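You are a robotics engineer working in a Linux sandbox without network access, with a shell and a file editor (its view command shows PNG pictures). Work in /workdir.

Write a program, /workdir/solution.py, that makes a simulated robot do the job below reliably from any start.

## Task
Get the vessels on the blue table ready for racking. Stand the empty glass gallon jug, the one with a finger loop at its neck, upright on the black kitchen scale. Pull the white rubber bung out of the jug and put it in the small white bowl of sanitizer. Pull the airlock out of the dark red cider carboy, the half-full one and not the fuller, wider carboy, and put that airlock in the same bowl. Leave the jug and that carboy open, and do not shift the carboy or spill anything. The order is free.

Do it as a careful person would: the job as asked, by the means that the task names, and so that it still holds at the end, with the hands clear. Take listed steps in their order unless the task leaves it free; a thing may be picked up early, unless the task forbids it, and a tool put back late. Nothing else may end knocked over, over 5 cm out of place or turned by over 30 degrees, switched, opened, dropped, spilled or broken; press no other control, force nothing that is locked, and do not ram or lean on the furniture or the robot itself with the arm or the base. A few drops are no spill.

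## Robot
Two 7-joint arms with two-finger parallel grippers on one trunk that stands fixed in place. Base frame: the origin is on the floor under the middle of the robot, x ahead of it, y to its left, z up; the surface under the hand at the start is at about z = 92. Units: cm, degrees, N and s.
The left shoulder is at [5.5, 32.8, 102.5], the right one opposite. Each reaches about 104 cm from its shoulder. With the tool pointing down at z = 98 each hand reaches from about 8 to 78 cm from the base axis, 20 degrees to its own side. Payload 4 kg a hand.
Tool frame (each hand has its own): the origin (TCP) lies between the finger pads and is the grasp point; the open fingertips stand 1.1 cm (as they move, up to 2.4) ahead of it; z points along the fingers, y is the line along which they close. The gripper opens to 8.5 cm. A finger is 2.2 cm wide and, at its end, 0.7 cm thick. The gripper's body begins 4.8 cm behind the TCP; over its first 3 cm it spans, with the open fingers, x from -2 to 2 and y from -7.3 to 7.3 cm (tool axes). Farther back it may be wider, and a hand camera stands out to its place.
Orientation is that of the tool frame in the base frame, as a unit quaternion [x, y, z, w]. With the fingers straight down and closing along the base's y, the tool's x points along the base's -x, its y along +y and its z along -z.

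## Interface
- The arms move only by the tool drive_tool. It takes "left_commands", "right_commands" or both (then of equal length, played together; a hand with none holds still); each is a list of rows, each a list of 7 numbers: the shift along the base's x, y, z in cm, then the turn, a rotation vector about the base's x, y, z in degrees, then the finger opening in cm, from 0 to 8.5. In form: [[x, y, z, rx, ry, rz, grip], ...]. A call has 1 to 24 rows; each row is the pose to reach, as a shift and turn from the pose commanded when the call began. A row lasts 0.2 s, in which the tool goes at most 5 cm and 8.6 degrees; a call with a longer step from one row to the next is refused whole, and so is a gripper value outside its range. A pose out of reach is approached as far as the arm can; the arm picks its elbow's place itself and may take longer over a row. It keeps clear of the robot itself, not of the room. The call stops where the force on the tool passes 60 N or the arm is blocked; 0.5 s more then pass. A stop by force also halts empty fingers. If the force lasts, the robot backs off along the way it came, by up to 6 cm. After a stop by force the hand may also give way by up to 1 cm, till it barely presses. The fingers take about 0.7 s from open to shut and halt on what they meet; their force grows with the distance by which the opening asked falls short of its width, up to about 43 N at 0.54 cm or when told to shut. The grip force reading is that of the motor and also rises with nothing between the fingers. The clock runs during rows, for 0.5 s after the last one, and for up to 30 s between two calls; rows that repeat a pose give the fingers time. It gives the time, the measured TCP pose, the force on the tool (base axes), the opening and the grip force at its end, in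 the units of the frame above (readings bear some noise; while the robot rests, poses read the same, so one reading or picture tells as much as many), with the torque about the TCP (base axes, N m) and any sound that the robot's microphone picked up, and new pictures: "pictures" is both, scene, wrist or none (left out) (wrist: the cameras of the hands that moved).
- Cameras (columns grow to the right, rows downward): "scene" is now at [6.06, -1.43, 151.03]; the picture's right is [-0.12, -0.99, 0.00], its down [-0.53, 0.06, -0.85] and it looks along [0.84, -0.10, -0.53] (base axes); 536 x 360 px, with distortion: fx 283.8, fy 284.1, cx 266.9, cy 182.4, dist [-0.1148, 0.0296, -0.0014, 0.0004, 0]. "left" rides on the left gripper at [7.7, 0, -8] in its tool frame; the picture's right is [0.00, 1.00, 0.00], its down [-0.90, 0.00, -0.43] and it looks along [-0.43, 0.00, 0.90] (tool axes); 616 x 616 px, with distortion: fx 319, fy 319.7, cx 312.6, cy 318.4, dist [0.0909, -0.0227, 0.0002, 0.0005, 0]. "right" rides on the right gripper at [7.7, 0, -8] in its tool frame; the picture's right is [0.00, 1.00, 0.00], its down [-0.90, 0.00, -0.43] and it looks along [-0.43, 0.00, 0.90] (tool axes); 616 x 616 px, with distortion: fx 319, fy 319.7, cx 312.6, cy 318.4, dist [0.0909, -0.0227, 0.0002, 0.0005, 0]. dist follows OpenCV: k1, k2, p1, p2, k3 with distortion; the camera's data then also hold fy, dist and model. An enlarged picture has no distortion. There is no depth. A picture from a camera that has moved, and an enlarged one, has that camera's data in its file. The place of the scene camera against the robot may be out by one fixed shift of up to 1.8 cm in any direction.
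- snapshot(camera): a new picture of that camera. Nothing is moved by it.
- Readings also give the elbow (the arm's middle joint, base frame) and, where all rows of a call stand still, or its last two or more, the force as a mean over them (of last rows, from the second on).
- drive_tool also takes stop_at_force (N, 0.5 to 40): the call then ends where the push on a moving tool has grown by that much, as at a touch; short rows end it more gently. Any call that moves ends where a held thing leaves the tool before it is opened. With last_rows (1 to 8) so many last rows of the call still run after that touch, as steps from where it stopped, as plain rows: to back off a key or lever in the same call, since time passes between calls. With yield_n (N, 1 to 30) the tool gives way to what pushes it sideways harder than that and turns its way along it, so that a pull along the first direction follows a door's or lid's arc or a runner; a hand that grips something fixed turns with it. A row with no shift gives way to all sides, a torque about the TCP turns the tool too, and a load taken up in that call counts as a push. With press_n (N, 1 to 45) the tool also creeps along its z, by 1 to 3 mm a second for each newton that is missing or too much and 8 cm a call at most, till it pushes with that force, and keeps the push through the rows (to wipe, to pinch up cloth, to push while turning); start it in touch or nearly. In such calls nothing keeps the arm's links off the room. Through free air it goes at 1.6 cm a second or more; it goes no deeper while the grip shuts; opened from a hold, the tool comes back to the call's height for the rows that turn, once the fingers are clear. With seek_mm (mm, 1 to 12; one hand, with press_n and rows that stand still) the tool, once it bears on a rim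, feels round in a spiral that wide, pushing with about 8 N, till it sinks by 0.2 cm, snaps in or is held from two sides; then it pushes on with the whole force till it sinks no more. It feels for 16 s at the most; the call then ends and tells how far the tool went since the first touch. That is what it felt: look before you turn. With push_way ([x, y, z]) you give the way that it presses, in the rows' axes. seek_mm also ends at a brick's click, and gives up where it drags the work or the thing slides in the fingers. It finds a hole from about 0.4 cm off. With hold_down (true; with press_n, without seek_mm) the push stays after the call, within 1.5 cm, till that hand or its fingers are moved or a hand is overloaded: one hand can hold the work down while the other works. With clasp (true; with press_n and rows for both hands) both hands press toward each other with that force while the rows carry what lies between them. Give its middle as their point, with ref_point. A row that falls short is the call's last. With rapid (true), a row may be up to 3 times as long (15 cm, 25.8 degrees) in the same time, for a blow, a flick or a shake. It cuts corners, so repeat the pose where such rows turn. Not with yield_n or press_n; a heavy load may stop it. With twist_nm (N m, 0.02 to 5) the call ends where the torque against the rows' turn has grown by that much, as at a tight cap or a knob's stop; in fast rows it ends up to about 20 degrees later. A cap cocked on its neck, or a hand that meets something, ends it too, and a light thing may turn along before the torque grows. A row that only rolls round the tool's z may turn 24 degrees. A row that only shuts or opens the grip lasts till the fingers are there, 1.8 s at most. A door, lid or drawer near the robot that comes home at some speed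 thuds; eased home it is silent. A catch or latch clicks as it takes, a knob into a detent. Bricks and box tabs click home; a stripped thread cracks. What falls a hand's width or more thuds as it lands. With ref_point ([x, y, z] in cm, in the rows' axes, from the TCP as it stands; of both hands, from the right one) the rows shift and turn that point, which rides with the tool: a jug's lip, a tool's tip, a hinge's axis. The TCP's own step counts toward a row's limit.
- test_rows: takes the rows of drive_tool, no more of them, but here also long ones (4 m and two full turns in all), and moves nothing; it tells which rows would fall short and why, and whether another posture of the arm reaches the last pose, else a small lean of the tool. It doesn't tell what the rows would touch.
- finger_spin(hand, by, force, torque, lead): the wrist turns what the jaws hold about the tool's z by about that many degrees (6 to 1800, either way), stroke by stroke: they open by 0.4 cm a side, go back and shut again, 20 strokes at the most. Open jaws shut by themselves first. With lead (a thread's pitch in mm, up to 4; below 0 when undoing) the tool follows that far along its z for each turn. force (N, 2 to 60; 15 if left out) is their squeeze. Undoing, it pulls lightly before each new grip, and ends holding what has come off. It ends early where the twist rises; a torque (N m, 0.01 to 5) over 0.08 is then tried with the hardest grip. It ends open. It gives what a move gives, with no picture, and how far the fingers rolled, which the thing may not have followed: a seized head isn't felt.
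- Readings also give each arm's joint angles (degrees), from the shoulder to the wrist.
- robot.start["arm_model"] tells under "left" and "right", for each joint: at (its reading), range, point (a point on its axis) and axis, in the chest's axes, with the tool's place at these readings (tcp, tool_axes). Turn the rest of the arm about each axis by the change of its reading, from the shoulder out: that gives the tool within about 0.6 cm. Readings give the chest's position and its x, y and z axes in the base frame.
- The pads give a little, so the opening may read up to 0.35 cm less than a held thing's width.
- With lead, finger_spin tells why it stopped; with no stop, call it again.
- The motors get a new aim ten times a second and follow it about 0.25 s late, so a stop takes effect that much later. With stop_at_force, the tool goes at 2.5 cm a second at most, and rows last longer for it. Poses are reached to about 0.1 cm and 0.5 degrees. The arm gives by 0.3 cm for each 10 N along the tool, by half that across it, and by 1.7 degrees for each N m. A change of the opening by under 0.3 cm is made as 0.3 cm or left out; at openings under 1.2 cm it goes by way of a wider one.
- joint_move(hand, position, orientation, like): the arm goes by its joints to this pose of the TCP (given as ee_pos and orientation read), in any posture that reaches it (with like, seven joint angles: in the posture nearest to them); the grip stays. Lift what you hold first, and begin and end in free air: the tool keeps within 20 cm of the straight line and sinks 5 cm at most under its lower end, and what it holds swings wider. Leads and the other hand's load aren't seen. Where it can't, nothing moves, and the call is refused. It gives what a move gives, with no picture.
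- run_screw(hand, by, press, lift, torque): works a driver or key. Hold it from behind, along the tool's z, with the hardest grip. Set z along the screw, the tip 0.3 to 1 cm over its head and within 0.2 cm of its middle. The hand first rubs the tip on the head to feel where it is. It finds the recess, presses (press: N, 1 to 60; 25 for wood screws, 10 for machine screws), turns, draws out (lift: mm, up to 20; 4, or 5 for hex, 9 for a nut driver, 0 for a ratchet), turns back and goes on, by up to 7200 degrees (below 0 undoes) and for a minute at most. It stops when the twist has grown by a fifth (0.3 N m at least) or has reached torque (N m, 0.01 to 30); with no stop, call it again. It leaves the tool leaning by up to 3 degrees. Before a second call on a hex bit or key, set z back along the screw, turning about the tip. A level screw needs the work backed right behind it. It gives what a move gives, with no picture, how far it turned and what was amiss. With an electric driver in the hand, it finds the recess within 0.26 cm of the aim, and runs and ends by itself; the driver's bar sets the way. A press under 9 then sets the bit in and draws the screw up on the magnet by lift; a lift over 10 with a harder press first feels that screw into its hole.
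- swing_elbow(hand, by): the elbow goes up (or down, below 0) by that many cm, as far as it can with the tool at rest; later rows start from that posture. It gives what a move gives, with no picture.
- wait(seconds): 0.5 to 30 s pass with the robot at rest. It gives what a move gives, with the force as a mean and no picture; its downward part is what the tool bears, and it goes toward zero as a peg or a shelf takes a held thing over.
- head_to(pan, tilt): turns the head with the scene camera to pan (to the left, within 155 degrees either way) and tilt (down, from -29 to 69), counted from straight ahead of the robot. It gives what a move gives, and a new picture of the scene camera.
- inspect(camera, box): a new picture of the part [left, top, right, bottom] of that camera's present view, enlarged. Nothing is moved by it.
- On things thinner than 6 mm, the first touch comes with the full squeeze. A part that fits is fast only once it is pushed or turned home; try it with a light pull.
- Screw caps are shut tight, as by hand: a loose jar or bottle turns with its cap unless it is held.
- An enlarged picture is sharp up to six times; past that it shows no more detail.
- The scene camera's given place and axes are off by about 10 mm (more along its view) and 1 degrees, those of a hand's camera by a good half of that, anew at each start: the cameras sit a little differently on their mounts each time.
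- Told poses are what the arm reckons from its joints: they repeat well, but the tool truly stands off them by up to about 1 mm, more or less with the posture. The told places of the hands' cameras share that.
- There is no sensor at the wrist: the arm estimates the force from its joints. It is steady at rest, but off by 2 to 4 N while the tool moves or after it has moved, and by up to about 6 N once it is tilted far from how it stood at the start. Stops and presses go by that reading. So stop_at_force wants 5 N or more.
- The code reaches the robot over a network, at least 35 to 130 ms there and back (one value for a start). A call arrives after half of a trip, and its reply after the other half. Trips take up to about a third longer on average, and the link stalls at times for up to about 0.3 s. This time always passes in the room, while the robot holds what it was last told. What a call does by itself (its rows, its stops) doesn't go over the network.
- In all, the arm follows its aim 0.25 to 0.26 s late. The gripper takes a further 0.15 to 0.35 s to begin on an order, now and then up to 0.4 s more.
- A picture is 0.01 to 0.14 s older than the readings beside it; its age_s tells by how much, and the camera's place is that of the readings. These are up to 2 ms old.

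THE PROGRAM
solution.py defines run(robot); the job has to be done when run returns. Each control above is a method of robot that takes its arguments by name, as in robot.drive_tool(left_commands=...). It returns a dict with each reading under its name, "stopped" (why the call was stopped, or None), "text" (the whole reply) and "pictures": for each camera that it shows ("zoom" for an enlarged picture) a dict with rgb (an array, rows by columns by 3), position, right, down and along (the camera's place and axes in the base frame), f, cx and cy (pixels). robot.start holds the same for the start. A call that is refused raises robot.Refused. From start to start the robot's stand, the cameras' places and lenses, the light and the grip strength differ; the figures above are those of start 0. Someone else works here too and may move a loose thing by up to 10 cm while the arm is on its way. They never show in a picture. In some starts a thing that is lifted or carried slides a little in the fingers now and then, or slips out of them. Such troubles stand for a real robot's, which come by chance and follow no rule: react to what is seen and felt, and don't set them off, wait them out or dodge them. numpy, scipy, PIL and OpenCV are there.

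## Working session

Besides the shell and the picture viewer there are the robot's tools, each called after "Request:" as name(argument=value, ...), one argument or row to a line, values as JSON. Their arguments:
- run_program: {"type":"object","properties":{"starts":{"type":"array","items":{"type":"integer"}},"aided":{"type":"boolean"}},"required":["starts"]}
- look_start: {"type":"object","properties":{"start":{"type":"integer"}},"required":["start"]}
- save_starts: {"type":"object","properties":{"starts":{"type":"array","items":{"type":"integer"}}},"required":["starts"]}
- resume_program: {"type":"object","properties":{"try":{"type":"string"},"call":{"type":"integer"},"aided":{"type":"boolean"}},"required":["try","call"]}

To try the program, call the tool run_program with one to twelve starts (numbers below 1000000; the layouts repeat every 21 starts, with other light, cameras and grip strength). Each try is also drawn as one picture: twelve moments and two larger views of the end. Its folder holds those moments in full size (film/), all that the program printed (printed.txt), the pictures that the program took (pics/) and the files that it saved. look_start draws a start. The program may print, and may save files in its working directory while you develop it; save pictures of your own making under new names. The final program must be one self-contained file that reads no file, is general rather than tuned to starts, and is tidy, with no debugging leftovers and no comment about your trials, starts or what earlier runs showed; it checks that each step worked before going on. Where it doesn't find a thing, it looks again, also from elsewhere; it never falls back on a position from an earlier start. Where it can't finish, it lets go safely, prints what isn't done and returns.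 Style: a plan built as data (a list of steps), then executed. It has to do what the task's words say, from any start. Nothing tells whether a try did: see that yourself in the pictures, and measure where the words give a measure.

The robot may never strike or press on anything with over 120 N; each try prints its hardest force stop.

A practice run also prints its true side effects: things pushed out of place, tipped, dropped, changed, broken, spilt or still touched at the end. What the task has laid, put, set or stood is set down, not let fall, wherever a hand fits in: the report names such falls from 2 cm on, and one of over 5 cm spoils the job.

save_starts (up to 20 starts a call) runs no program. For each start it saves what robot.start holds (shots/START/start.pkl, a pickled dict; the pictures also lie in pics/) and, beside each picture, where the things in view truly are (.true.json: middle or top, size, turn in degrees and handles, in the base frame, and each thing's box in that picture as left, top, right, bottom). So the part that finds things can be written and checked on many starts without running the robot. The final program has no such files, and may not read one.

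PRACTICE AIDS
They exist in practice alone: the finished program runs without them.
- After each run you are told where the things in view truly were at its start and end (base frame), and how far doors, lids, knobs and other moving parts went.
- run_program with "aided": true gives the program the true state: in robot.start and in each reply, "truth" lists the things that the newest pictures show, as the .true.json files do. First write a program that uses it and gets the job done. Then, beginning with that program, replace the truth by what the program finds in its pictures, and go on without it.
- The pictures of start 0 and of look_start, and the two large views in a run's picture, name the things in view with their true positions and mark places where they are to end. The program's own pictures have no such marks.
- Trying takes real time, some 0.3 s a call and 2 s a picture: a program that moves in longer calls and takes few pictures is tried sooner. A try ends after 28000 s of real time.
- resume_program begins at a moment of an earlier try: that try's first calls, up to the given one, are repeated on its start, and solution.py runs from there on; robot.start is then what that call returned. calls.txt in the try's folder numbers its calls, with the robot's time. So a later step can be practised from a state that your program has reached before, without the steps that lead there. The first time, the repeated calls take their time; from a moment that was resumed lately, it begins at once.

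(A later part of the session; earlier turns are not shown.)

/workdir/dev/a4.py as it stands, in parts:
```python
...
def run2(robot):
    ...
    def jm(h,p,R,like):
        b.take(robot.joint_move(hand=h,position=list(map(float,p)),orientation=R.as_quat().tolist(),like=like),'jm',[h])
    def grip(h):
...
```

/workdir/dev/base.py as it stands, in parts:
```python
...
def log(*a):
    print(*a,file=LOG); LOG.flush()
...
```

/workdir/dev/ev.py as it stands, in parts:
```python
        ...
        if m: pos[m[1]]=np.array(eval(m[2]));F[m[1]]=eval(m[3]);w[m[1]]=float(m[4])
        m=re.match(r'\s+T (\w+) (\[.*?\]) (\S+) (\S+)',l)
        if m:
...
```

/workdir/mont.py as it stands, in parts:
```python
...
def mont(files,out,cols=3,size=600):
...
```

```bash
cd /workdir; ./sl runs/010_start15 | sed -E 's/ q \[.*//' | awk '/^#13 /{p=1} p' | grep -v 'T bung' | cut -c1-130;  grep -h -A1 '^#1[34] ' runs/010*/log.txt | grep -o ' w [0-9.]*' | tr '\n' ' '; ls runs/010_start14/pics | grep png | tr '\n' ' '; grep -c . runs/010_start14/calls.txt
```

```text
#13 t=35.8 grip  []
     r [52.98,-27.12,119.41] F [-2.1,-0.4,6.8] w 5.04 40.5
#14 t=37.5 go stopped=stopped in row 4 (right hand): the held thing left the tool
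     r [53.12,-26.95,120.61] F [-2.0,0.3,-9.4] w 4.32 41.4
      T jug [53.1,-27.0,107.3] 92.0 0 [92.0,122.6]
#15 t=40.1 wait  []
     l [45.02,47.98,134.0] F [1.1,2.5,-3.3] w 8.52 0.1
     r [53.14,-26.95,120.63] F [-1.7,0.3,-9.5] w 4.32 41.0
      T jug [53.2,-27.0,107.3] 92.0 0 [92.0,122.6]
#16 t=40.1 snap  ['taken']
#17 t=40.1 snap  ['taken']
 w 4.64  w 4.33  w 5.04  w 4.32  w 4.52  w 4.33  w 4.72  w 4.32  w 4.81  w 4.33  w 4.92  w 4.28  w 4.64  w 4.36  w 4.64  w 4.32  w 5.04  w 4.32  w 4.89  w 4.32  w 4.68  w 4.32  w 4.61  w 4.32 000_left.png 000_right.png 000_scene.png 009_scene.png 010_left.png 011_right.png 012_right.png 013_right.png 018_right.png 023_scene.png 024_left.png 026_left.png 035_left.png 046_left.png 051_left.png 054_left.png 056_right.png 057_right.png 063_right.png 067_right.png 072_right.png 073_scene.png 56
```

```bash
cd /workdir; cd dev; cat > vis.py <<'E'
import cv2, numpy as np
from dataclasses import dataclass
from scipy.spatial.transform import Rotation
UP=np.array([0,0,1.])
def lathe(*profile):
    a=np.linspace(0,2*np.pi,48,endpoint=False)
    return np.vstack([np.c_[r*np.cos(a),r*np.sin(a),np.full_like(a,z)] for r,z in profile])
def slab(l,w,corner,*heights):
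    ring=lathe(*[(corner,z) for z in heights])
    return ring+np.sign(ring)*[l/2-corner,w/2-corner,0]
class View:
    def __init__(s,p,shift=0):
        s.rgb=p['rgb']; s.origin=np.asarray(p['position'])+shift
        s.axes=np.array([p['right'],p['down'],p['along']]); s.focal=np.array([p['f'],p.get('fy',p['f'])]); s.centre=np.array([p['cx'],p['cy']])
        s.k=p.get('dist',(0,0))[:2]
        r,g,b=cv2.split(cv2.GaussianBlur(np.asarray(p['rgb'],np.float32),(0,0),.7))
        cloth=np.clip(((b-r)/(b+r+20)-.12)/.25,0,1)
        low=np.minimum(np.minimum(r,g),b)
        s.layers={'solid':1-cloth,'pale':np.log(low+30)*2.5,'white':(1-cloth)*np.clip(low/110,0,1),'cider':(1-cloth)*np.clip((110-g)/50,0,1),
          'red':np.clip(((r-np.maximum(g,b))/(r+30)-.15)/.25,0,1)}
        s.cache={}
    def project(s,P):
        q=(P-s.origin)@s.axes.T
        xy=q[...,:2]/np.maximum(q[...,2:],.1)
        r2=np.minimum((xy**2).sum(-1,keepdims=True),2.5)
        return xy*(1+s.k[0]*r2+s.k[1]*r2**2)*s.focal+s.centre
    def sample(s,layer,uv,blur=0):
        blur=round(blur*2)/2
        if (layer,blur) not in s.cache: s.cache[layer,blur]=cv2.GaussianBlur(s.layers[layer],(0,0),blur) if blur else s.layers[layer]
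        return cv2.remap(s.cache[layer,blur],np.clip(uv,-9,9999).astype(np.float32),None,cv2.INTER_LINEAR,borderMode=cv2.BORDER_CONSTANT,borderValue=np.nan)
    def outline(s,cloud,n=64):
        uv=s.project(cloud); h=cv2.convexHull(uv.astype(np.float32),returnPoints=False).ravel(); h=np.r_[h,h[0]]
        e=np.diff(uv[h],axis=0); l=np.linalg.norm(e,axis=1)+1e-9; c=np.r_[0,np.cumsum(l)]; t=(np.arange(n)+.5)/n*c[-1]
        P=np.stack([np.interp(t,c,cloud[h,k]) for k in range(3)],1)
        return P,(np.c_[e[:,1],-e[:,0]]/l[:,None])[np.searchsorted(c,t)-1]
    def contrast(s,layer,P,N,shifts,gap):
        g=max(1.5,gap*s.focal[0]/np.linalg.norm(P.mean(0)-s.origin))
        uv=s.project(P+shifts[:,None])
        d=s.sample(layer,uv-g*N,g*.5)-s.sample(layer,uv+g*N,g*.5)
        return np.nan_to_num(np.tanh(2*d)).mean(1)
def climb(score,start,reach,step,fine):
    best=np.array(start,float); reach=np.array(reach,float)
    while True:
        ax=[np.arange(-(r//step),r//step+1)*step for r in reach]
        G=np.stack(np.meshgrid(*ax),-1).reshape(-1,3)
        sc=score(best,G,max(step,fine)); best=best+G[sc.argmax()]
        if step<fine/4: return best,float(sc.max())
        reach=np.minimum(reach,1.6*step); step/=2
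def fit(views,parts,layer,start,reach,step,fine):
    def score(c,G,gap): return np.mean([v.contrast(layer,*v.outline(p+c),G,gap) for v in views for p in parts],0)
    return climb(score,start,reach,step,fine)
PAD=dict(x=1.1,t=.7,tip=1.1,dy=0.)
def pads(v,t,R,w):
    out=[]
    for sg in(-1,1):
        box=np.array([[x,sg*(w/2+PAD['dy']+y),z] for x in(-PAD['x'],PAD['x']) for y in(0,PAD['t']) for z in(PAD['tip'],-2.65)])
        P,N=v.outline(R.apply(box)+t); L=R.inv().apply(P-t); k=(L[:,2]>.4)|((L[:,0]<-1)&(L[:,2]>-1.5)); out.append((P[k],N[k]))
    return out
def calibrate(shots):
    O=[(v,R,pads(v,t,R,w)) for v,t,R,w in shots]
    def score(c,G,gap): return np.max([[v.contrast('solid',P,N,-R.apply(c+G),gap) for P,N in o] for v,R,o in O],0).mean(0)
    return climb(score,[0,0,0],[2,2,2],.2,.06)
BUNG=[lathe((1.8,0),(2.0,-.3),(1.55,-3.4))]
BOWL=[lathe((7.5,-.1),(6.8,-3),(4,-6.8))]
STOP=[lathe((1.8,0),(2.0,-.3),(1.75,-2.1))]
CAP=[lathe((1.9,8.8),(1.9,7.9))]
TUBE=[lathe((1.9,8.8),(1.7,1.0))]
CIDER=[lathe((11,0.5),(11.6,2),(11.6,20.5))]
SCALE=[slab(22,17,2,0,-1.8)]
E
cat > data.py <<'E'
import json,glob,re,numpy as np,sys
from PIL import Image
from vis import *
sys.path.insert(0,'/workdir'); from mont import mont
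np.set_printoptions(precision=2,suppress=True,linewidth=200,floatmode='fixed',sign=' ')
def pic(f):
    p=json.load(open(f.replace('.png','.json'))); p['rgb']=np.array(Image.open(f).convert('RGB')); return p
a=np.radians(25.4); CT=np.array([[0,1,0],[-np.cos(a),0,-np.sin(a)],[-np.sin(a),0,np.cos(a)]])
def tool(p):
    R=Rotation.from_matrix(np.array([p['right'],p['down'],p['along']]).T@CT); return np.array(p['position'])-R.apply([7.7,0,-7.95]),R
def truth(d):
    T={}
    for l in open(d+'/log.txt'):
        m=re.match(r'\s+T (\w+) (\[.*?\])',l)
        if m: T.setdefault(m[1],np.array(eval(m[2])))
    return T
def draw(v,clouds,box=None):
    im=v.rgb.copy(); uv=np.vstack([v.project(v.outline(c)[0] if isinstance(c,np.ndarray) else c[0]) for c in clouds])
    c=(uv.max(0)+uv.min(0))/2; h=np.ptp(uv,axis=0).max()*.7; k=200/h
    im=cv2.warpAffine(im,np.array([[k,0,200-k*c[0]],[0,k,200-k*c[1]]]),(400,400),flags=cv2.INTER_CUBIC)
    for u in (uv-c)*k+200: cv2.circle(im,tuple(np.round(u).astype(int).tolist()),1,(255,0,0),-1)
    return Image.fromarray(im)
class Run:
    def __init__(s,d):
        s.d=d; s.T=truth(d); s.f={h:sorted(glob.glob(f'{d}/pics/*_{h}.png')) for h in('left','right','scene')}; s.cal={}; s.q={}
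        for h in('left','right'):
            s.cal[h],s.q[h]=calibrate([(View(p),*tool(p),8.5) for p in map(pic,s.f[h][:2])])
    def view(s,h,i):
        p=pic(s.f[h][i]); return View(p,tool(p)[1].apply(s.cal[h]) if h!='scene' else 0)
RUNS=sorted(glob.glob('/workdir/runs/00[789]*')+glob.glob('/workdir/runs/010*')); RUNS=[r for r in RUNS if not r.endswith('15')]
E
cat > t1.py <<'E'
from data import *
E=[];ims=[]
for d in RUNS:
    r=Run(d); T=r.T
    b=np.r_[T['jug'][:2],124.55]; vb=[r.view('right',2),r.view('right',3)]
    pb,sb=fit(vb,BUNG,'pale',b+[1,-1,.5],[3,3,1.5],.4,.12)
    a=np.r_[T['airlock'][:2],136.9]; k=-6 if len(r.f['right'])>11 else -5; va=[r.view('right',k),r.view('right',k+1)]
    pa,sa=fit(va,STOP+CAP,'pale',a+[1,-1,.5],[3,3,1.5],.4,.12)
    print(d[-7:],r.cal['left'],'%.2f'%r.q['left'],r.cal['right'],'%.2f'%r.q['right'],pb-b,'%.2f'%sb,pa-a,'%.2f'%sa)
    E.append([*r.cal['left'],*r.cal['right'],*(pb-b),*(pa-a)])
    if d[-2:] in('14','21'):
        v=r.view('right',1); t,R=tool(pic(r.f['right'][1]))
        ims+=[draw(v,pads(v,t,R,8.5)[1:]),draw(vb[0],[BUNG[0]+pb]),draw(vb[1],[BUNG[0]+pb]),draw(va[0],[c+pa for c in STOP+CAP]),draw(va[1],[c+pa for c in STOP+CAP])]
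print(np.mean(E,0),np.std(E,0),sep='\n'); mont(ims,'/workdir/pics/m.png',5,340)
E
time python3 t1.py
```

```text
_start2 [-0.68 -0.01  0.45] 0.70 [-0.15 -0.40  0.45] 0.78 [-0.05  0.17  0.07] 0.96 [-0.22 -0.02  0.25] 0.68
_start3 [ 0.23  0.39 -1.06] 0.72 [-0.93  0.34  0.31] 0.72 [-0.05  0.20  0.07] 0.97 [-0.27  0.00  0.25] 0.68
start10 [ 0.21  0.26  0.61] 0.67 [-0.18 -0.54 -0.81] 0.79 [ 0.12  0.18 -0.12] 0.98 [-0.05 -0.02  0.10] 0.69
start11 [ 0.46 -0.23  0.13] 0.71 [ 0.43 -0.66 -0.39] 0.75 [-0.05  0.15  0.05] 0.97 [-0.07 -0.25  0.12] 0.67
start12 [-0.51 -0.50  0.74] 0.74 [ 0.15 -0.25 -0.50] 0.81 [ 0.10  0.30 -0.28] 0.96 [-0.12  0.10 -0.03] 0.70
_start4 [-0.73 -0.59  0.21] 0.69 [-0.24 -0.76 -0.01] 0.74 [-0.02  0.18 -0.02] 0.97 [-0.05  0.02  0.10] 0.69
_start5 [ 0.58 -0.55 -0.81] 0.71 [-0.03  0.51  0.08] 0.77 [ 0.10  0.13  0.10] 0.96 [ 0.10 -0.05  0.20] 0.67
_start6 [-0.14 -0.26  0.49] 0.71 [ 0.34 -0.44  0.48] 0.78 [ 0.20  0.32  0.03] 0.97 [ 0.02  0.02  0.35] 0.50
_start7 [ 0.26  0.35 -0.26] 0.69 [-0.44  0.39  0.09] 0.77 [ 0.00  0.13 -0.02] 0.96 [-0.03 -0.05  0.10] 0.63
_start9 [ 0.20 -0.29  0.29] 0.74 [ 0.86 -0.60 -0.69] 0.83 [ 0.15  0.00  0.10] 0.96 [-0.03 -0.03  0.28] 0.67
start13 [-0.24  0.05  0.13] 0.66 [-0.31  0.11  0.75] 0.73 [-0.08  0.10 -0.00] 0.98 [-0.08 -0.05 -0.03] 0.66
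start14 [-0.50  0.50  0.76] 0.68 [ 0.35 -0.49 -0.12] 0.76 [-0.02  0.07  0.02] 0.95 [-0.15 -0.02  0.23] 0.69
start16 [ 0.31  0.14  0.85] 0.68 [-0.33  0.51  0.84] 0.75 [ 0.00  0.25  0.00] 0.98 [-0.15  0.18  0.10] 0.70
start17 [-0.51  0.41  1.09] 0.68 [-0.11 -0.45  0.05] 0.72 [ 0.00  0.12 -0.15] 0.97 [-0.02 -0.05  0.07] 0.69
start18 [-0.49  0.04  1.35] 0.61 [-0.61  0.12  0.34] 0.69 [-0.08  0.12 -0.05] 0.97 [-0.27 -0.02  0.12] 0.71
start19 [-0.10  1.44 -0.18] 0.70 [ 0.36  0.11 -0.28] 0.80 [ 0.08  0.18  0.03] 0.97 [-0.03  0.00  0.18] 0.73
start20 [ 0.71 -0.25 -0.38] 0.71 [ 0.14  0.04  0.66] 0.74 [-0.10  0.05 -0.00] 0.97 [-0.12  0.13 -0.10] 0.65
start21 [-0.41 -0.04 -0.56] 0.72 [ 0.16 -0.11 -0.04] 0.79 [ 0.15  0.05 -0.15] 0.97 [ 0.10 -0.10  0.15] 0.68
start22 [ 0.21 -0.60  0.30] 0.67 [ 0.06  0.53  0.73] 0.70 [-0.02  0.13  0.00] 0.98 [-0.05  0.07 -0.05] 0.68
start23 [-0.51  0.41  0.50] 0.70 [-0.24  0.16  0.78] 0.74 [-0.02  0.00 -0.05] 0.97 [-0.08 -0.05  0.00] 0.70
start24 [ 0.30 -0.28 -1.06] 0.75 [-0.11  0.26  0.71] 0.68 [-0.12  0.20 -0.03] 0.96 [-0.40  0.02  0.20] 0.67
start25 [-0.41 -0.25 -0.76] 0.71 [ 0.70  0.53 -0.80] 0.83 [ 0.15  0.20 -0.08] 0.96 [ 0.08 -0.02  0.17] 0.76
[-0.08  0.01  0.13 -0.01 -0.05  0.12  0.02  0.15 -0.02 -0.09 -0.01  0.13]
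[ 0.43  0.46  0.67  0.41  0.42  0.52  0.09  0.08  0.09  0.12  0.08  0.11]
real	0m12.825s
user	0m11.813s
sys	0m1.000s
```

View /workdir/pics/m.png

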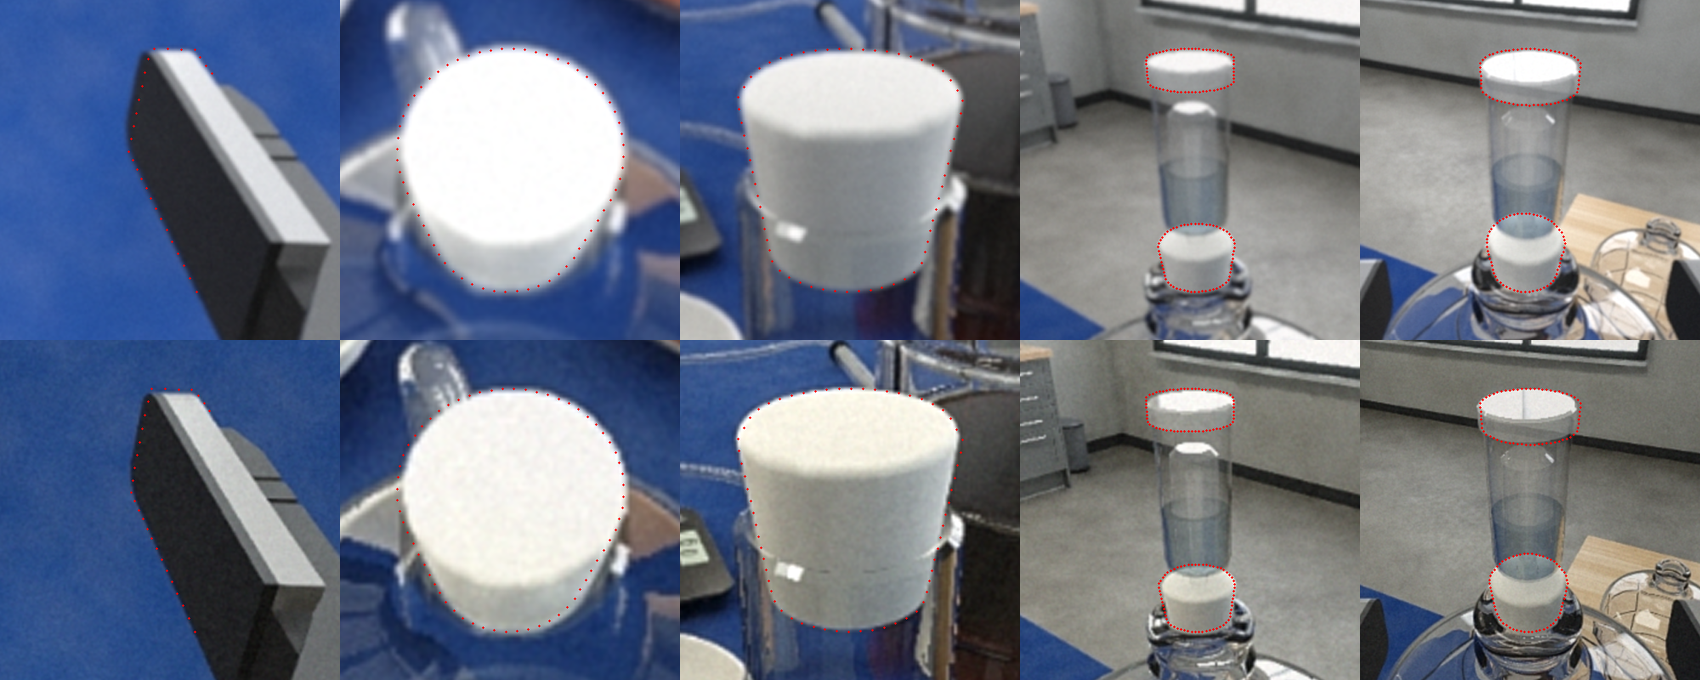

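```bash
cd /workdir/dev
cat > t2.py <<'E'
from data import *
import vis,pickle
R=[Run(d) for d in RUNS[10:]]
shots=[[(View(p),*tool(p),8.5) for p in map(pic,r.f[h][:2])] for r in R[:6] for h in('left','right')]
def ev():
    o=[calibrate(s) for s in shots]; return np.mean([q for c,q in o]),np.mean([c for c,q in o],0)
for k,vals in (('t',(.6,.65,.7,.75,.8,.85)),('x',(1.0,1.05,1.1,1.15,1.2)),('dy',(-.3,-.15,0,.15)),('tip',(.6,1.1,1.6))):
    o=PAD[k];res=[]
    for v in vals: PAD[k]=v; res.append(ev()); print(k,v,'%.3f'%res[-1][0],res[-1][1])
    PAD[k]=vals[int(np.argmax([a for a,b in res]))] if k in 'tx' else o
ims=[]
for r in R[1:9:7]:
  T=r.T
  for h,i in (('left',1),('scene',1)):
    v=r.view(h,i)
    for n,parts,layer,z,st in(('bowl',BOWL,'white',98.8,1),('scale',SCALE,'solid',93.8,1),('carboy',CIDER,'cider',92,1.5)):
        t=np.r_[T[n][:2],z]; p,s=fit([v],parts,layer,t,[6,6,0],st,.3); print(h,n,p-t,'%.2f'%s)
        if r is R[1]: ims.append(draw(v,[c+p for c in parts]))
mont(ims,'/workdir/pics/m.png',6,280)
E
time python3 t2.py
```

```text
t 0.6 0.725 [-0.23  0.21  0.46]
t 0.65 0.722 [-0.19  0.21  0.48]
t 0.7 0.706 [-0.18  0.21  0.46]
t 0.75 0.674 [-0.17  0.21  0.45]
t 0.8 0.629 [-0.21  0.21  0.44]
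t 0.85 0.613 [-0.23  0.21  0.44]
x 1.0 0.726 [-0.19  0.21  0.42]
x 1.05 0.757 [-0.20  0.21  0.45]
x 1.1 0.725 [-0.23  0.21  0.46]
x 1.15 0.669 [-0.25  0.20  0.51]
x 1.2 0.612 [-0.33  0.21  0.43]
dy -0.3 0.686 [-0.76  0.19  1.07]
dy -0.15 0.740 [-0.47  0.20  0.77]
dy 0 0.757 [-0.20  0.21  0.45]
dy 0.15 0.753 [ 0.09  0.21  0.12]
tip 0.6 0.790 [-0.17  0.21 -0.06]
tip 1.1 0.757 [-0.20  0.21  0.45]
tip 1.6 0.734 [-0.22  0.21  0.94]
left bowl [ 0.81 -0.19  0.00] 0.87
left scale [ 0.69 -0.19  0.00] 0.72
left carboy [ 1.83 -2.44  0.00] 0.39
scene bowl [ 0.62 -0.31  0.00] 0.87
scene scale [ 0.56  0.12  0.00] 0.84
scene carboy [ 0.09 -0.14  0.00] 0.60
left bowl [-0.12  0.44  0.00] 0.89
left scale [-0.38 -0.31  0.00] 0.49
left carboy [ 0.38 -1.41  0.00] 0.32
scene bowl [ 0.94  1.62  0.00] 0.80
scene scale [ 1.44  3.19  0.00] 0.90
scene carboy [ 0.66  1.78  0.00] 0.70
real	0m22.839s
user	0m19.497s
sys	0m4.575s
```

View /workdir/pics/m.png

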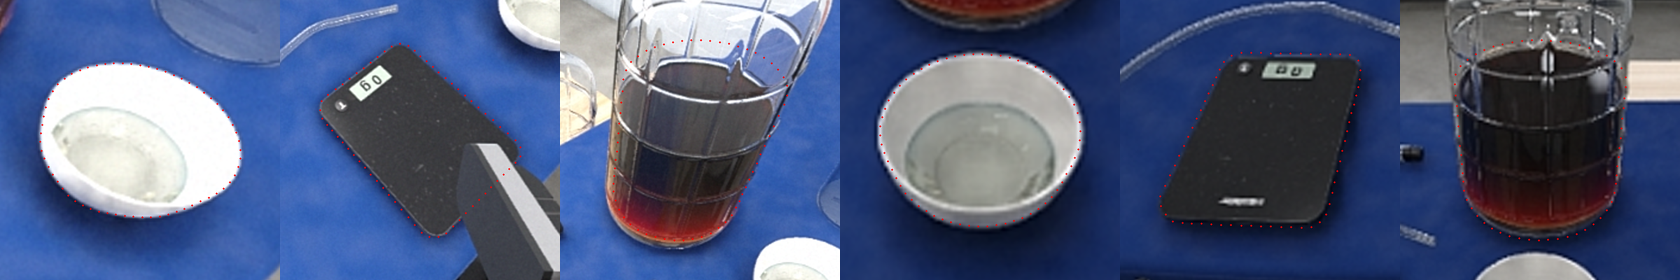

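```bash
cd /workdir/dev; sed -i 's/PAD=dict(x=1.1,t=.7,tip=1.1,dy=0.)/PAD=dict(x=1.05,t=.63,tip=1.0,dy=0.)/' vis.py; cat > t3.py <<'E'
from data import *
R=[Run(d) for d in RUNS]
import collections
res=collections.defaultdict(list)
for r in R:
  T=r.T
  for h,i in (('left',1),('scene',1),('right',2)):
    v=r.view(h,i); rr,g,b=cv2.split(cv2.GaussianBlur(v.rgb.astype(np.float32),(0,0),.7))
    for c,lo,w in ((20,.12,.25),(8,.12,.25),(8,.08,.2),(3,.1,.25),(3,.05,.2),(8,.05,.15)):
        v.layers['x']=1-np.clip(((b-rr)/(b+rr+c)-lo)/w,0,1); v.cache={}
        t=np.r_[T['scale'][:2],93.8]; p,s=fit([v],[slab(22,17,2,-.1,-1.5)],'x',t,[5,5,0],1,.25); res['scale',h,c,lo,w].append([*(p-t)[:2],s])
    if h!='right':
      for rad,top in ((11.6,19),(11,19),(11,18),(10.5,19)):
        t=np.r_[T['carboy'][:2],92]; p,s=fit([v],[lathe((rad-.8,.7),(rad,2.5),(rad,top))],'cider',t,[6,6,0],1.5,.6); res['cider',h,rad,top].append([*(p-t)[:2],s])
for k in sorted(res,key=str): a=np.array(res[k]); print(k,a.mean(0),a.std(0)[:2],'min %.2f'%a[:,2].min())
E
time python3 t3.py; python3 t1.py | tail -2
```

```text
('cider', 'left', 10.5, 19) [-1.06  0.57  0.67] [ 0.65  0.93] min 0.53
('cider', 'left', 11, 18) [-0.14 -0.58  0.64] [ 0.79  0.97] min 0.50
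('cider', 'left', 11, 19) [-0.91  0.56  0.68] [ 0.68  0.79] min 0.53
('cider', 'left', 11.6, 19) [-0.12  0.41  0.49] [ 0.72  1.34] min 0.39
('cider', 'scene', 10.5, 19) [ 0.26  0.17  0.48] [ 1.25  2.01] min 0.42
('cider', 'scene', 11, 18) [ 0.06  0.29  0.46] [ 1.56  1.84] min 0.43
('cider', 'scene', 11, 19) [ 0.78 -0.68  0.54] [ 1.57  1.53] min 0.44
('cider', 'scene', 11.6, 19) [ 0.82 -0.19  0.73] [ 1.39  1.34] min 0.52
('scale', 'left', 20, 0.12, 0.25) [ 0.05  0.02  0.73] [ 0.35  0.25] min 0.52
('scale', 'left', 3, 0.05, 0.2) [-0.01 -0.07  0.55] [ 0.41  0.38] min 0.39
('scale', 'left', 3, 0.1, 0.25) [ 0.04  0.01  0.67] [ 0.36  0.27] min 0.47
('scale', 'left', 8, 0.05, 0.15) [-0.04 -0.08  0.53] [ 0.41  0.40] min 0.38
('scale', 'left', 8, 0.08, 0.2) [ 0.03 -0.05  0.62] [ 0.36  0.27] min 0.44
('scale', 'left', 8, 0.12, 0.25) [ 0.05  0.00  0.71] [ 0.36  0.24] min 0.49
('scale', 'right', 20, 0.12, 0.25) [ 0.08  0.79  0.76] [ 0.50  0.70] min 0.60
('scale', 'right', 3, 0.05, 0.2) [ 0.12  1.30  0.62] [ 0.50  0.51] min 0.51
('scale', 'right', 3, 0.1, 0.25) [ 0.09  1.05  0.69] [ 0.51  0.61] min 0.58
('scale', 'right', 8, 0.05, 0.15) [ 0.14  1.37  0.60] [ 0.50  0.52] min 0.49
('scale', 'right', 8, 0.08, 0.2) [ 0.11  1.15  0.66] [ 0.50  0.54] min 0.56
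('scale', 'right', 8, 0.12, 0.25) [ 0.08  0.93  0.72] [ 0.50  0.65] min 0.59
('scale', 'scene', 20, 0.12, 0.25) [ 1.40  0.41  0.88] [ 1.04  1.40] min 0.78
('scale', 'scene', 3, 0.05, 0.2) [ 1.52  0.41  0.79] [ 1.05  1.41] min 0.49
('scale', 'scene', 3, 0.1, 0.25) [ 1.47  0.42  0.86] [ 1.04  1.41] min 0.65
('scale', 'scene', 8, 0.05, 0.15) [ 1.53  0.42  0.77] [ 1.05  1.40] min 0.48
('scale', 'scene', 8, 0.08, 0.2) [ 1.48  0.41  0.84] [ 1.05  1.40] min 0.58
('scale', 'scene', 8, 0.12, 0.25) [ 1.46  0.43  0.88] [ 1.04  1.41] min 0.72
[-0.09  0.01  0.00 -0.02 -0.05 -0.00 -0.01  0.06 -0.03 -0.17 -0.06  0.11]
[ 0.43  0.46  0.68  0.40  0.42  0.53  0.09  0.09  0.09  0.13  0.09  0.11]
real	0m9.841s
user	0m9.183s
sys	0m0.891s
```

```bash
cd /workdir/dev; cat >> vis.py <<'E'
CIDER=[lathe((10.6,0.7),(11.4,2.5),(11.4,19.2))]
SCALE=[slab(22,17,2,-.1,-1.5)]
def turned(parts,yaw): return [Rotation.from_euler('z',yaw,degrees=True).apply(p) for p in parts]
def search(v,parts,layer,z,step,fine,yaws=(0,)):
    H=[]
    for x in range(32,100,16):
        for y in range(-72,73,16):
            c=np.array([x,y,z],float); u=v.project(c)
            if not(-40<u[0]<v.rgb.shape[1]+40 and -40<u[1]<v.rgb.shape[0]+40): continue
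            H.append(max([(*fit([v],turned(parts,a),layer,c,[8,8,0],step,fine),a) for a in yaws],key=lambda h:h[1]))
    return sorted(H,key=lambda h:-h[1])
E
cat > t4.py <<'E'
from data import *
import collections,time
res=collections.defaultdict(list)
for d in RUNS[::2]:
  r=Run(d);T=r.T
  for h,i in (('scene',0),('scene',1),('left',1),('right',1)):
    v=r.view(h,i)
    for n,parts,layer,z,st,fine,yaws in(('bowl',BOWL,'white',98.8,1.3,.3,(0,)),('scale',SCALE,'solid',93.8,2,.3,range(0,180,30)),('carboy',CIDER,'cider',92,2,.8,(0,)),('jug',BUNG,'pale',124.55,.5,.12,(0,))):
        t=np.r_[T[n][:2],z]; t0=time.time(); H=search(v,parts,layer,z,st,fine,yaws)
        g=[x for x in H if np.linalg.norm(x[0]-t)<5]; b=[x for x in H if np.linalg.norm(x[0]-t)>=7]
        res[n,h,i].append([g[0][1] if g else 0,b[0][1],time.time()-t0])
for k in sorted(res): a=np.array(res[k]); print(k,'true min/mean',np.array([a[:,0].min(),a[:,0].mean()]),'false max/mean',np.array([a[:,1].max(),a[:,1].mean()]),'margin %.2f t %.1f'%((a[:,0]-a[:,1]).min(),a[:,2].mean()))
E
time python3 t4.py
cat > t5.py <<'E'
from data import *
LOOP=[np.vstack([lathe((.55,0),(.3,.5),(.3,-.5))+p for p in ([3.0,0,-4.9],[5.0,0,-5.0],[6.3,0,-5.9])])]
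ims=[]
for d in RUNS:
  r=Run(d);T=r.T
  v=r.view('right',4); t,R=tool(pic(r.f['right'][4])); p,s=fit([v],BUNG,'pale',t+[0,0,3],[1,1,2.5],.3,.1)
  b=np.r_[T['pan'][:2],126.35]; vl=r.view('left',3); pl,sl=fit([vl],BUNG,'pale',b,[3,3,0],.4,.12)
  j=np.r_[T['jug'][:2],124.55]; vs=[r.view('right',2),r.view('right',3)]; j,_=fit(vs,BUNG,'pale',j,[1,1,1],.3,.1)
  A=np.arange(0,360,6); sc=np.array([fit(vs[:1],turned(LOOP,a),'pale',j,[0,0,0],.03,.25)[1] for a in A])
  o=np.abs((A-90+180)%360-180)>25
  bw=np.r_[T['bowl'][:2],98.8]; old='007' in d or '008' in d; X=[]
  for h,i in (('left',5),('left',-2),('right',-3 if old else -2),('right',-1)):
      q,w=fit([r.view(h,i)],BOWL,'white',bw,[12,12,0],1,.25); X+=[np.linalg.norm(q-bw),w]
  print(d[-2:],'held',p-t,'%.2f'%s,'left',(pl-b)[:2],'%.2f'%sl,'loop',A[sc.argmax()],'%.2f %.2f'%(sc[~o].max(),sc[o].max()),'bowl',np.array(X))
  if d[-2:] in('14','21','t4','t7'): ims+=[draw(vs[0],[turned(LOOP,90)[0]+j,lathe((7.8,-14))+j])]
mont(ims,'/workdir/pics/m.png',4,380)
E
python3 t5.py
```

```text
('bowl', 'left', 1) true min/mean [ 0.79  0.87] false max/mean [ 0.30  0.26] margin 0.50 t 0.2
('bowl', 'right', 1) true min/mean [ 0.73  0.83] false max/mean [ 0.42  0.31] margin 0.30 t 0.2
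('bowl', 'scene', 0) true min/mean [ 0.63  0.83] false max/mean [ 0.35  0.31] margin 0.35 t 0.2
('bowl', 'scene', 1) true min/mean [ 0.63  0.83] false max/mean [ 0.33  0.31] margin 0.31 t 0.2
('carboy', 'left', 1) true min/mean [ 0.48  0.60] false max/mean [ 0.29  0.27] margin 0.20 t 0.2
('carboy', 'right', 1) true min/mean [ 0.44  0.54] false max/mean [ 0.31  0.25] margin 0.15 t 0.2
('carboy', 'scene', 0) true min/mean [ 0.55  0.78] false max/mean [ 0.34  0.28] margin 0.31 t 0.1
('carboy', 'scene', 1) true min/mean [ 0.56  0.77] false max/mean [ 0.29  0.27] margin 0.28 t 0.1
('jug', 'left', 1) true min/mean [ 0.00  0.00] false max/mean [ 0.58  0.56] margin -0.58 t 0.2
('jug', 'right', 1) true min/mean [ 0.88  0.96] false max/mean [ 0.71  0.52] margin 0.26 t 0.2
('jug', 'scene', 0) true min/mean [ 0.00  0.87] false max/mean [ 0.80  0.75] margin -0.80 t 0.4
('jug', 'scene', 1) true min/mean [ 0.00  0.85] false max/mean [ 0.84  0.77] margin -0.76 t 0.4
('scale', 'left', 1) true min/mean [ 0.56  0.75] false max/mean [ 0.36  0.32] margin 0.28 t 0.8
('scale', 'right', 1) true min/mean [ 0.49  0.63] false max/mean [ 0.41  0.37] margin 0.09 t 0.8
('scale', 'scene', 0) true min/mean [ 0.80  0.87] false max/mean [ 0.39  0.37] margin 0.41 t 0.8
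('scale', 'scene', 1) true min/mean [ 0.78  0.87] false max/mean [ 0.45  0.43] margin 0.37 t 0.8
t2 held [ 0.09 -0.04  4.29] 0.91 left [-0.20 -0.05] 0.98 loop 90 0.51 0.43 bowl [ 0.24  0.81  0.18  0.82  0.43  0.45  0.16  0.76]
t3 held [ 0.00  0.04  4.22] 0.90 left [-0.12  0.10] 0.96 loop 90 0.47 0.35 bowl [ 0.22  0.83  0.27  0.85  2.10  0.31  0.16  0.74]
10 held [-0.06  0.04  1.91] 0.67 left [ 0.12  0.30] 1.00 loop 90 0.53 0.41 bowl [ 1.79  0.76  1.66  0.87  1.39  0.40  1.35  0.76]
11 held [ 0.04  0.04  4.41] 0.91 left [-0.05  0.12] 0.94 loop 90 0.56 0.38 bowl [ 0.27  0.76  0.11  0.85  0.07  0.59  0.11  0.76]
12 held [ 0.04  0.13  4.29] 0.92 left [ 0.12  0.05] 0.97 loop 90 0.53 0.46 bowl [ 0.06  0.79  0.20  0.84  0.23  0.62  0.16  0.77]
t4 held [-0.02  0.09  4.31] 0.90 left [-0.10  0.10] 0.94 loop 90 0.54 0.38 bowl [ 0.13  0.79  0.04  0.83  0.55  0.44  0.14  0.78]
t5 held [-0.02  0.04  4.50] 0.91 left [ 0.08 -0.07] 0.96 loop 90 0.51 0.39 bowl [ 0.07  0.83  0.10  0.86  0.32  0.49  0.11  0.75]
t6 held [ 0.04 -0.09  4.44] 0.94 left [ 0.05  0.07] 0.98 loop 90 0.49 0.39 bowl [ 0.19  0.82  0.22  0.84  0.42  0.58  0.31  0.80]
t7 held [-0.02  0.09  4.35] 0.88 left [-0.12  0.17] 0.96 loop 90 0.50 0.43 bowl [ 0.25  0.83  0.10  0.85  0.87  0.39  0.04  0.75]
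t9 held [ 0.00 -0.17  4.44] 0.92 left [-0.32  0.02] 0.96 loop 90 0.56 0.35 bowl [ 0.39  0.78  0.25  0.85  0.29  0.68  0.22  0.78]
13 held [ 0.02  0.00  4.29] 0.91 left [-0.02 -0.05] 0.97 loop 90 0.51 0.36 bowl [ 0.20  0.82  0.16  0.85  0.74  0.44  0.13  0.76]
14 held [-0.04 -0.11  4.41] 0.91 left [ 0.05 -0.05] 0.94 loop 90 0.54 0.38 bowl [ 0.18  0.78  0.20  0.87  0.29  0.56  0.06  0.78]
16 held [-0.04 -0.04  4.37] 0.90 left [-0.05 -0.15] 0.97 loop 90 0.49 0.36 bowl [ 0.24  0.68  0.20  0.87  0.35  0.53  0.19  0.76]
17 held [-0.08 -0.13  4.41] 0.92 left [-0.25 -0.22] 0.98 loop 90 0.54 0.40 bowl [ 0.11  0.73  0.16  0.88  0.50  0.53  0.17  0.78]
18 held [ 0.02  0.13  4.20] 0.90 left [-0.18  0.07] 0.97 loop 90 0.50 0.39 bowl [ 0.36  0.70  0.34  0.87  1.73  0.35  0.13  0.75]
19 held [-0.11  0.02  3.88] 0.85 left [-0.25  0.00] 0.97 loop 90 0.51 0.35 bowl [ 0.16  0.79  0.10  0.87  0.20  0.62  0.04  0.76]
20 held [-0.02 -0.02  4.44] 0.90 left [-0.12 -0.03] 0.98 loop 90 0.54 0.34 bowl [ 0.20  0.82  0.18  0.85  0.03  0.63  0.18  0.75]
21 held [-0.09 -0.15  4.48] 0.92 left [-0.25 -0.05] 0.98 loop 90 0.50 0.35 bowl [ 0.11  0.80  0.07  0.85  0.34  0.60  0.35  0.77]
22 held [-0.04  0.00  4.03] 0.87 left [-0.08 -0.05] 0.99 loop 90 0.52 0.37 bowl [ 0.16  0.80  0.10  0.84  0.13  0.51  0.07  0.77]
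23 held [ 0.00 -0.11  4.14] 0.87 left [-0.15 -0.07] 0.98 loop 90 0.53 0.40 bowl [ 0.00  0.80  0.04  0.83  0.52  0.49  0.10  0.75]
24 held [-0.09 -0.06  4.33] 0.88 left [ 0.00 -0.02] 0.98 loop 90 0.52 0.33 bowl [ 0.14  0.80  0.17  0.85  0.43  0.53  0.27  0.76]
25 held [-0.04  0.08  4.20] 0.92 left [ 0.10 -0.50] 0.97 loop 90 0.51 0.45 bowl [ 0.27  0.81  0.20  0.82  0.13  0.60  0.16  0.77]
real	1m4.664s
user	1m3.538s
sys	0m0.851s
```

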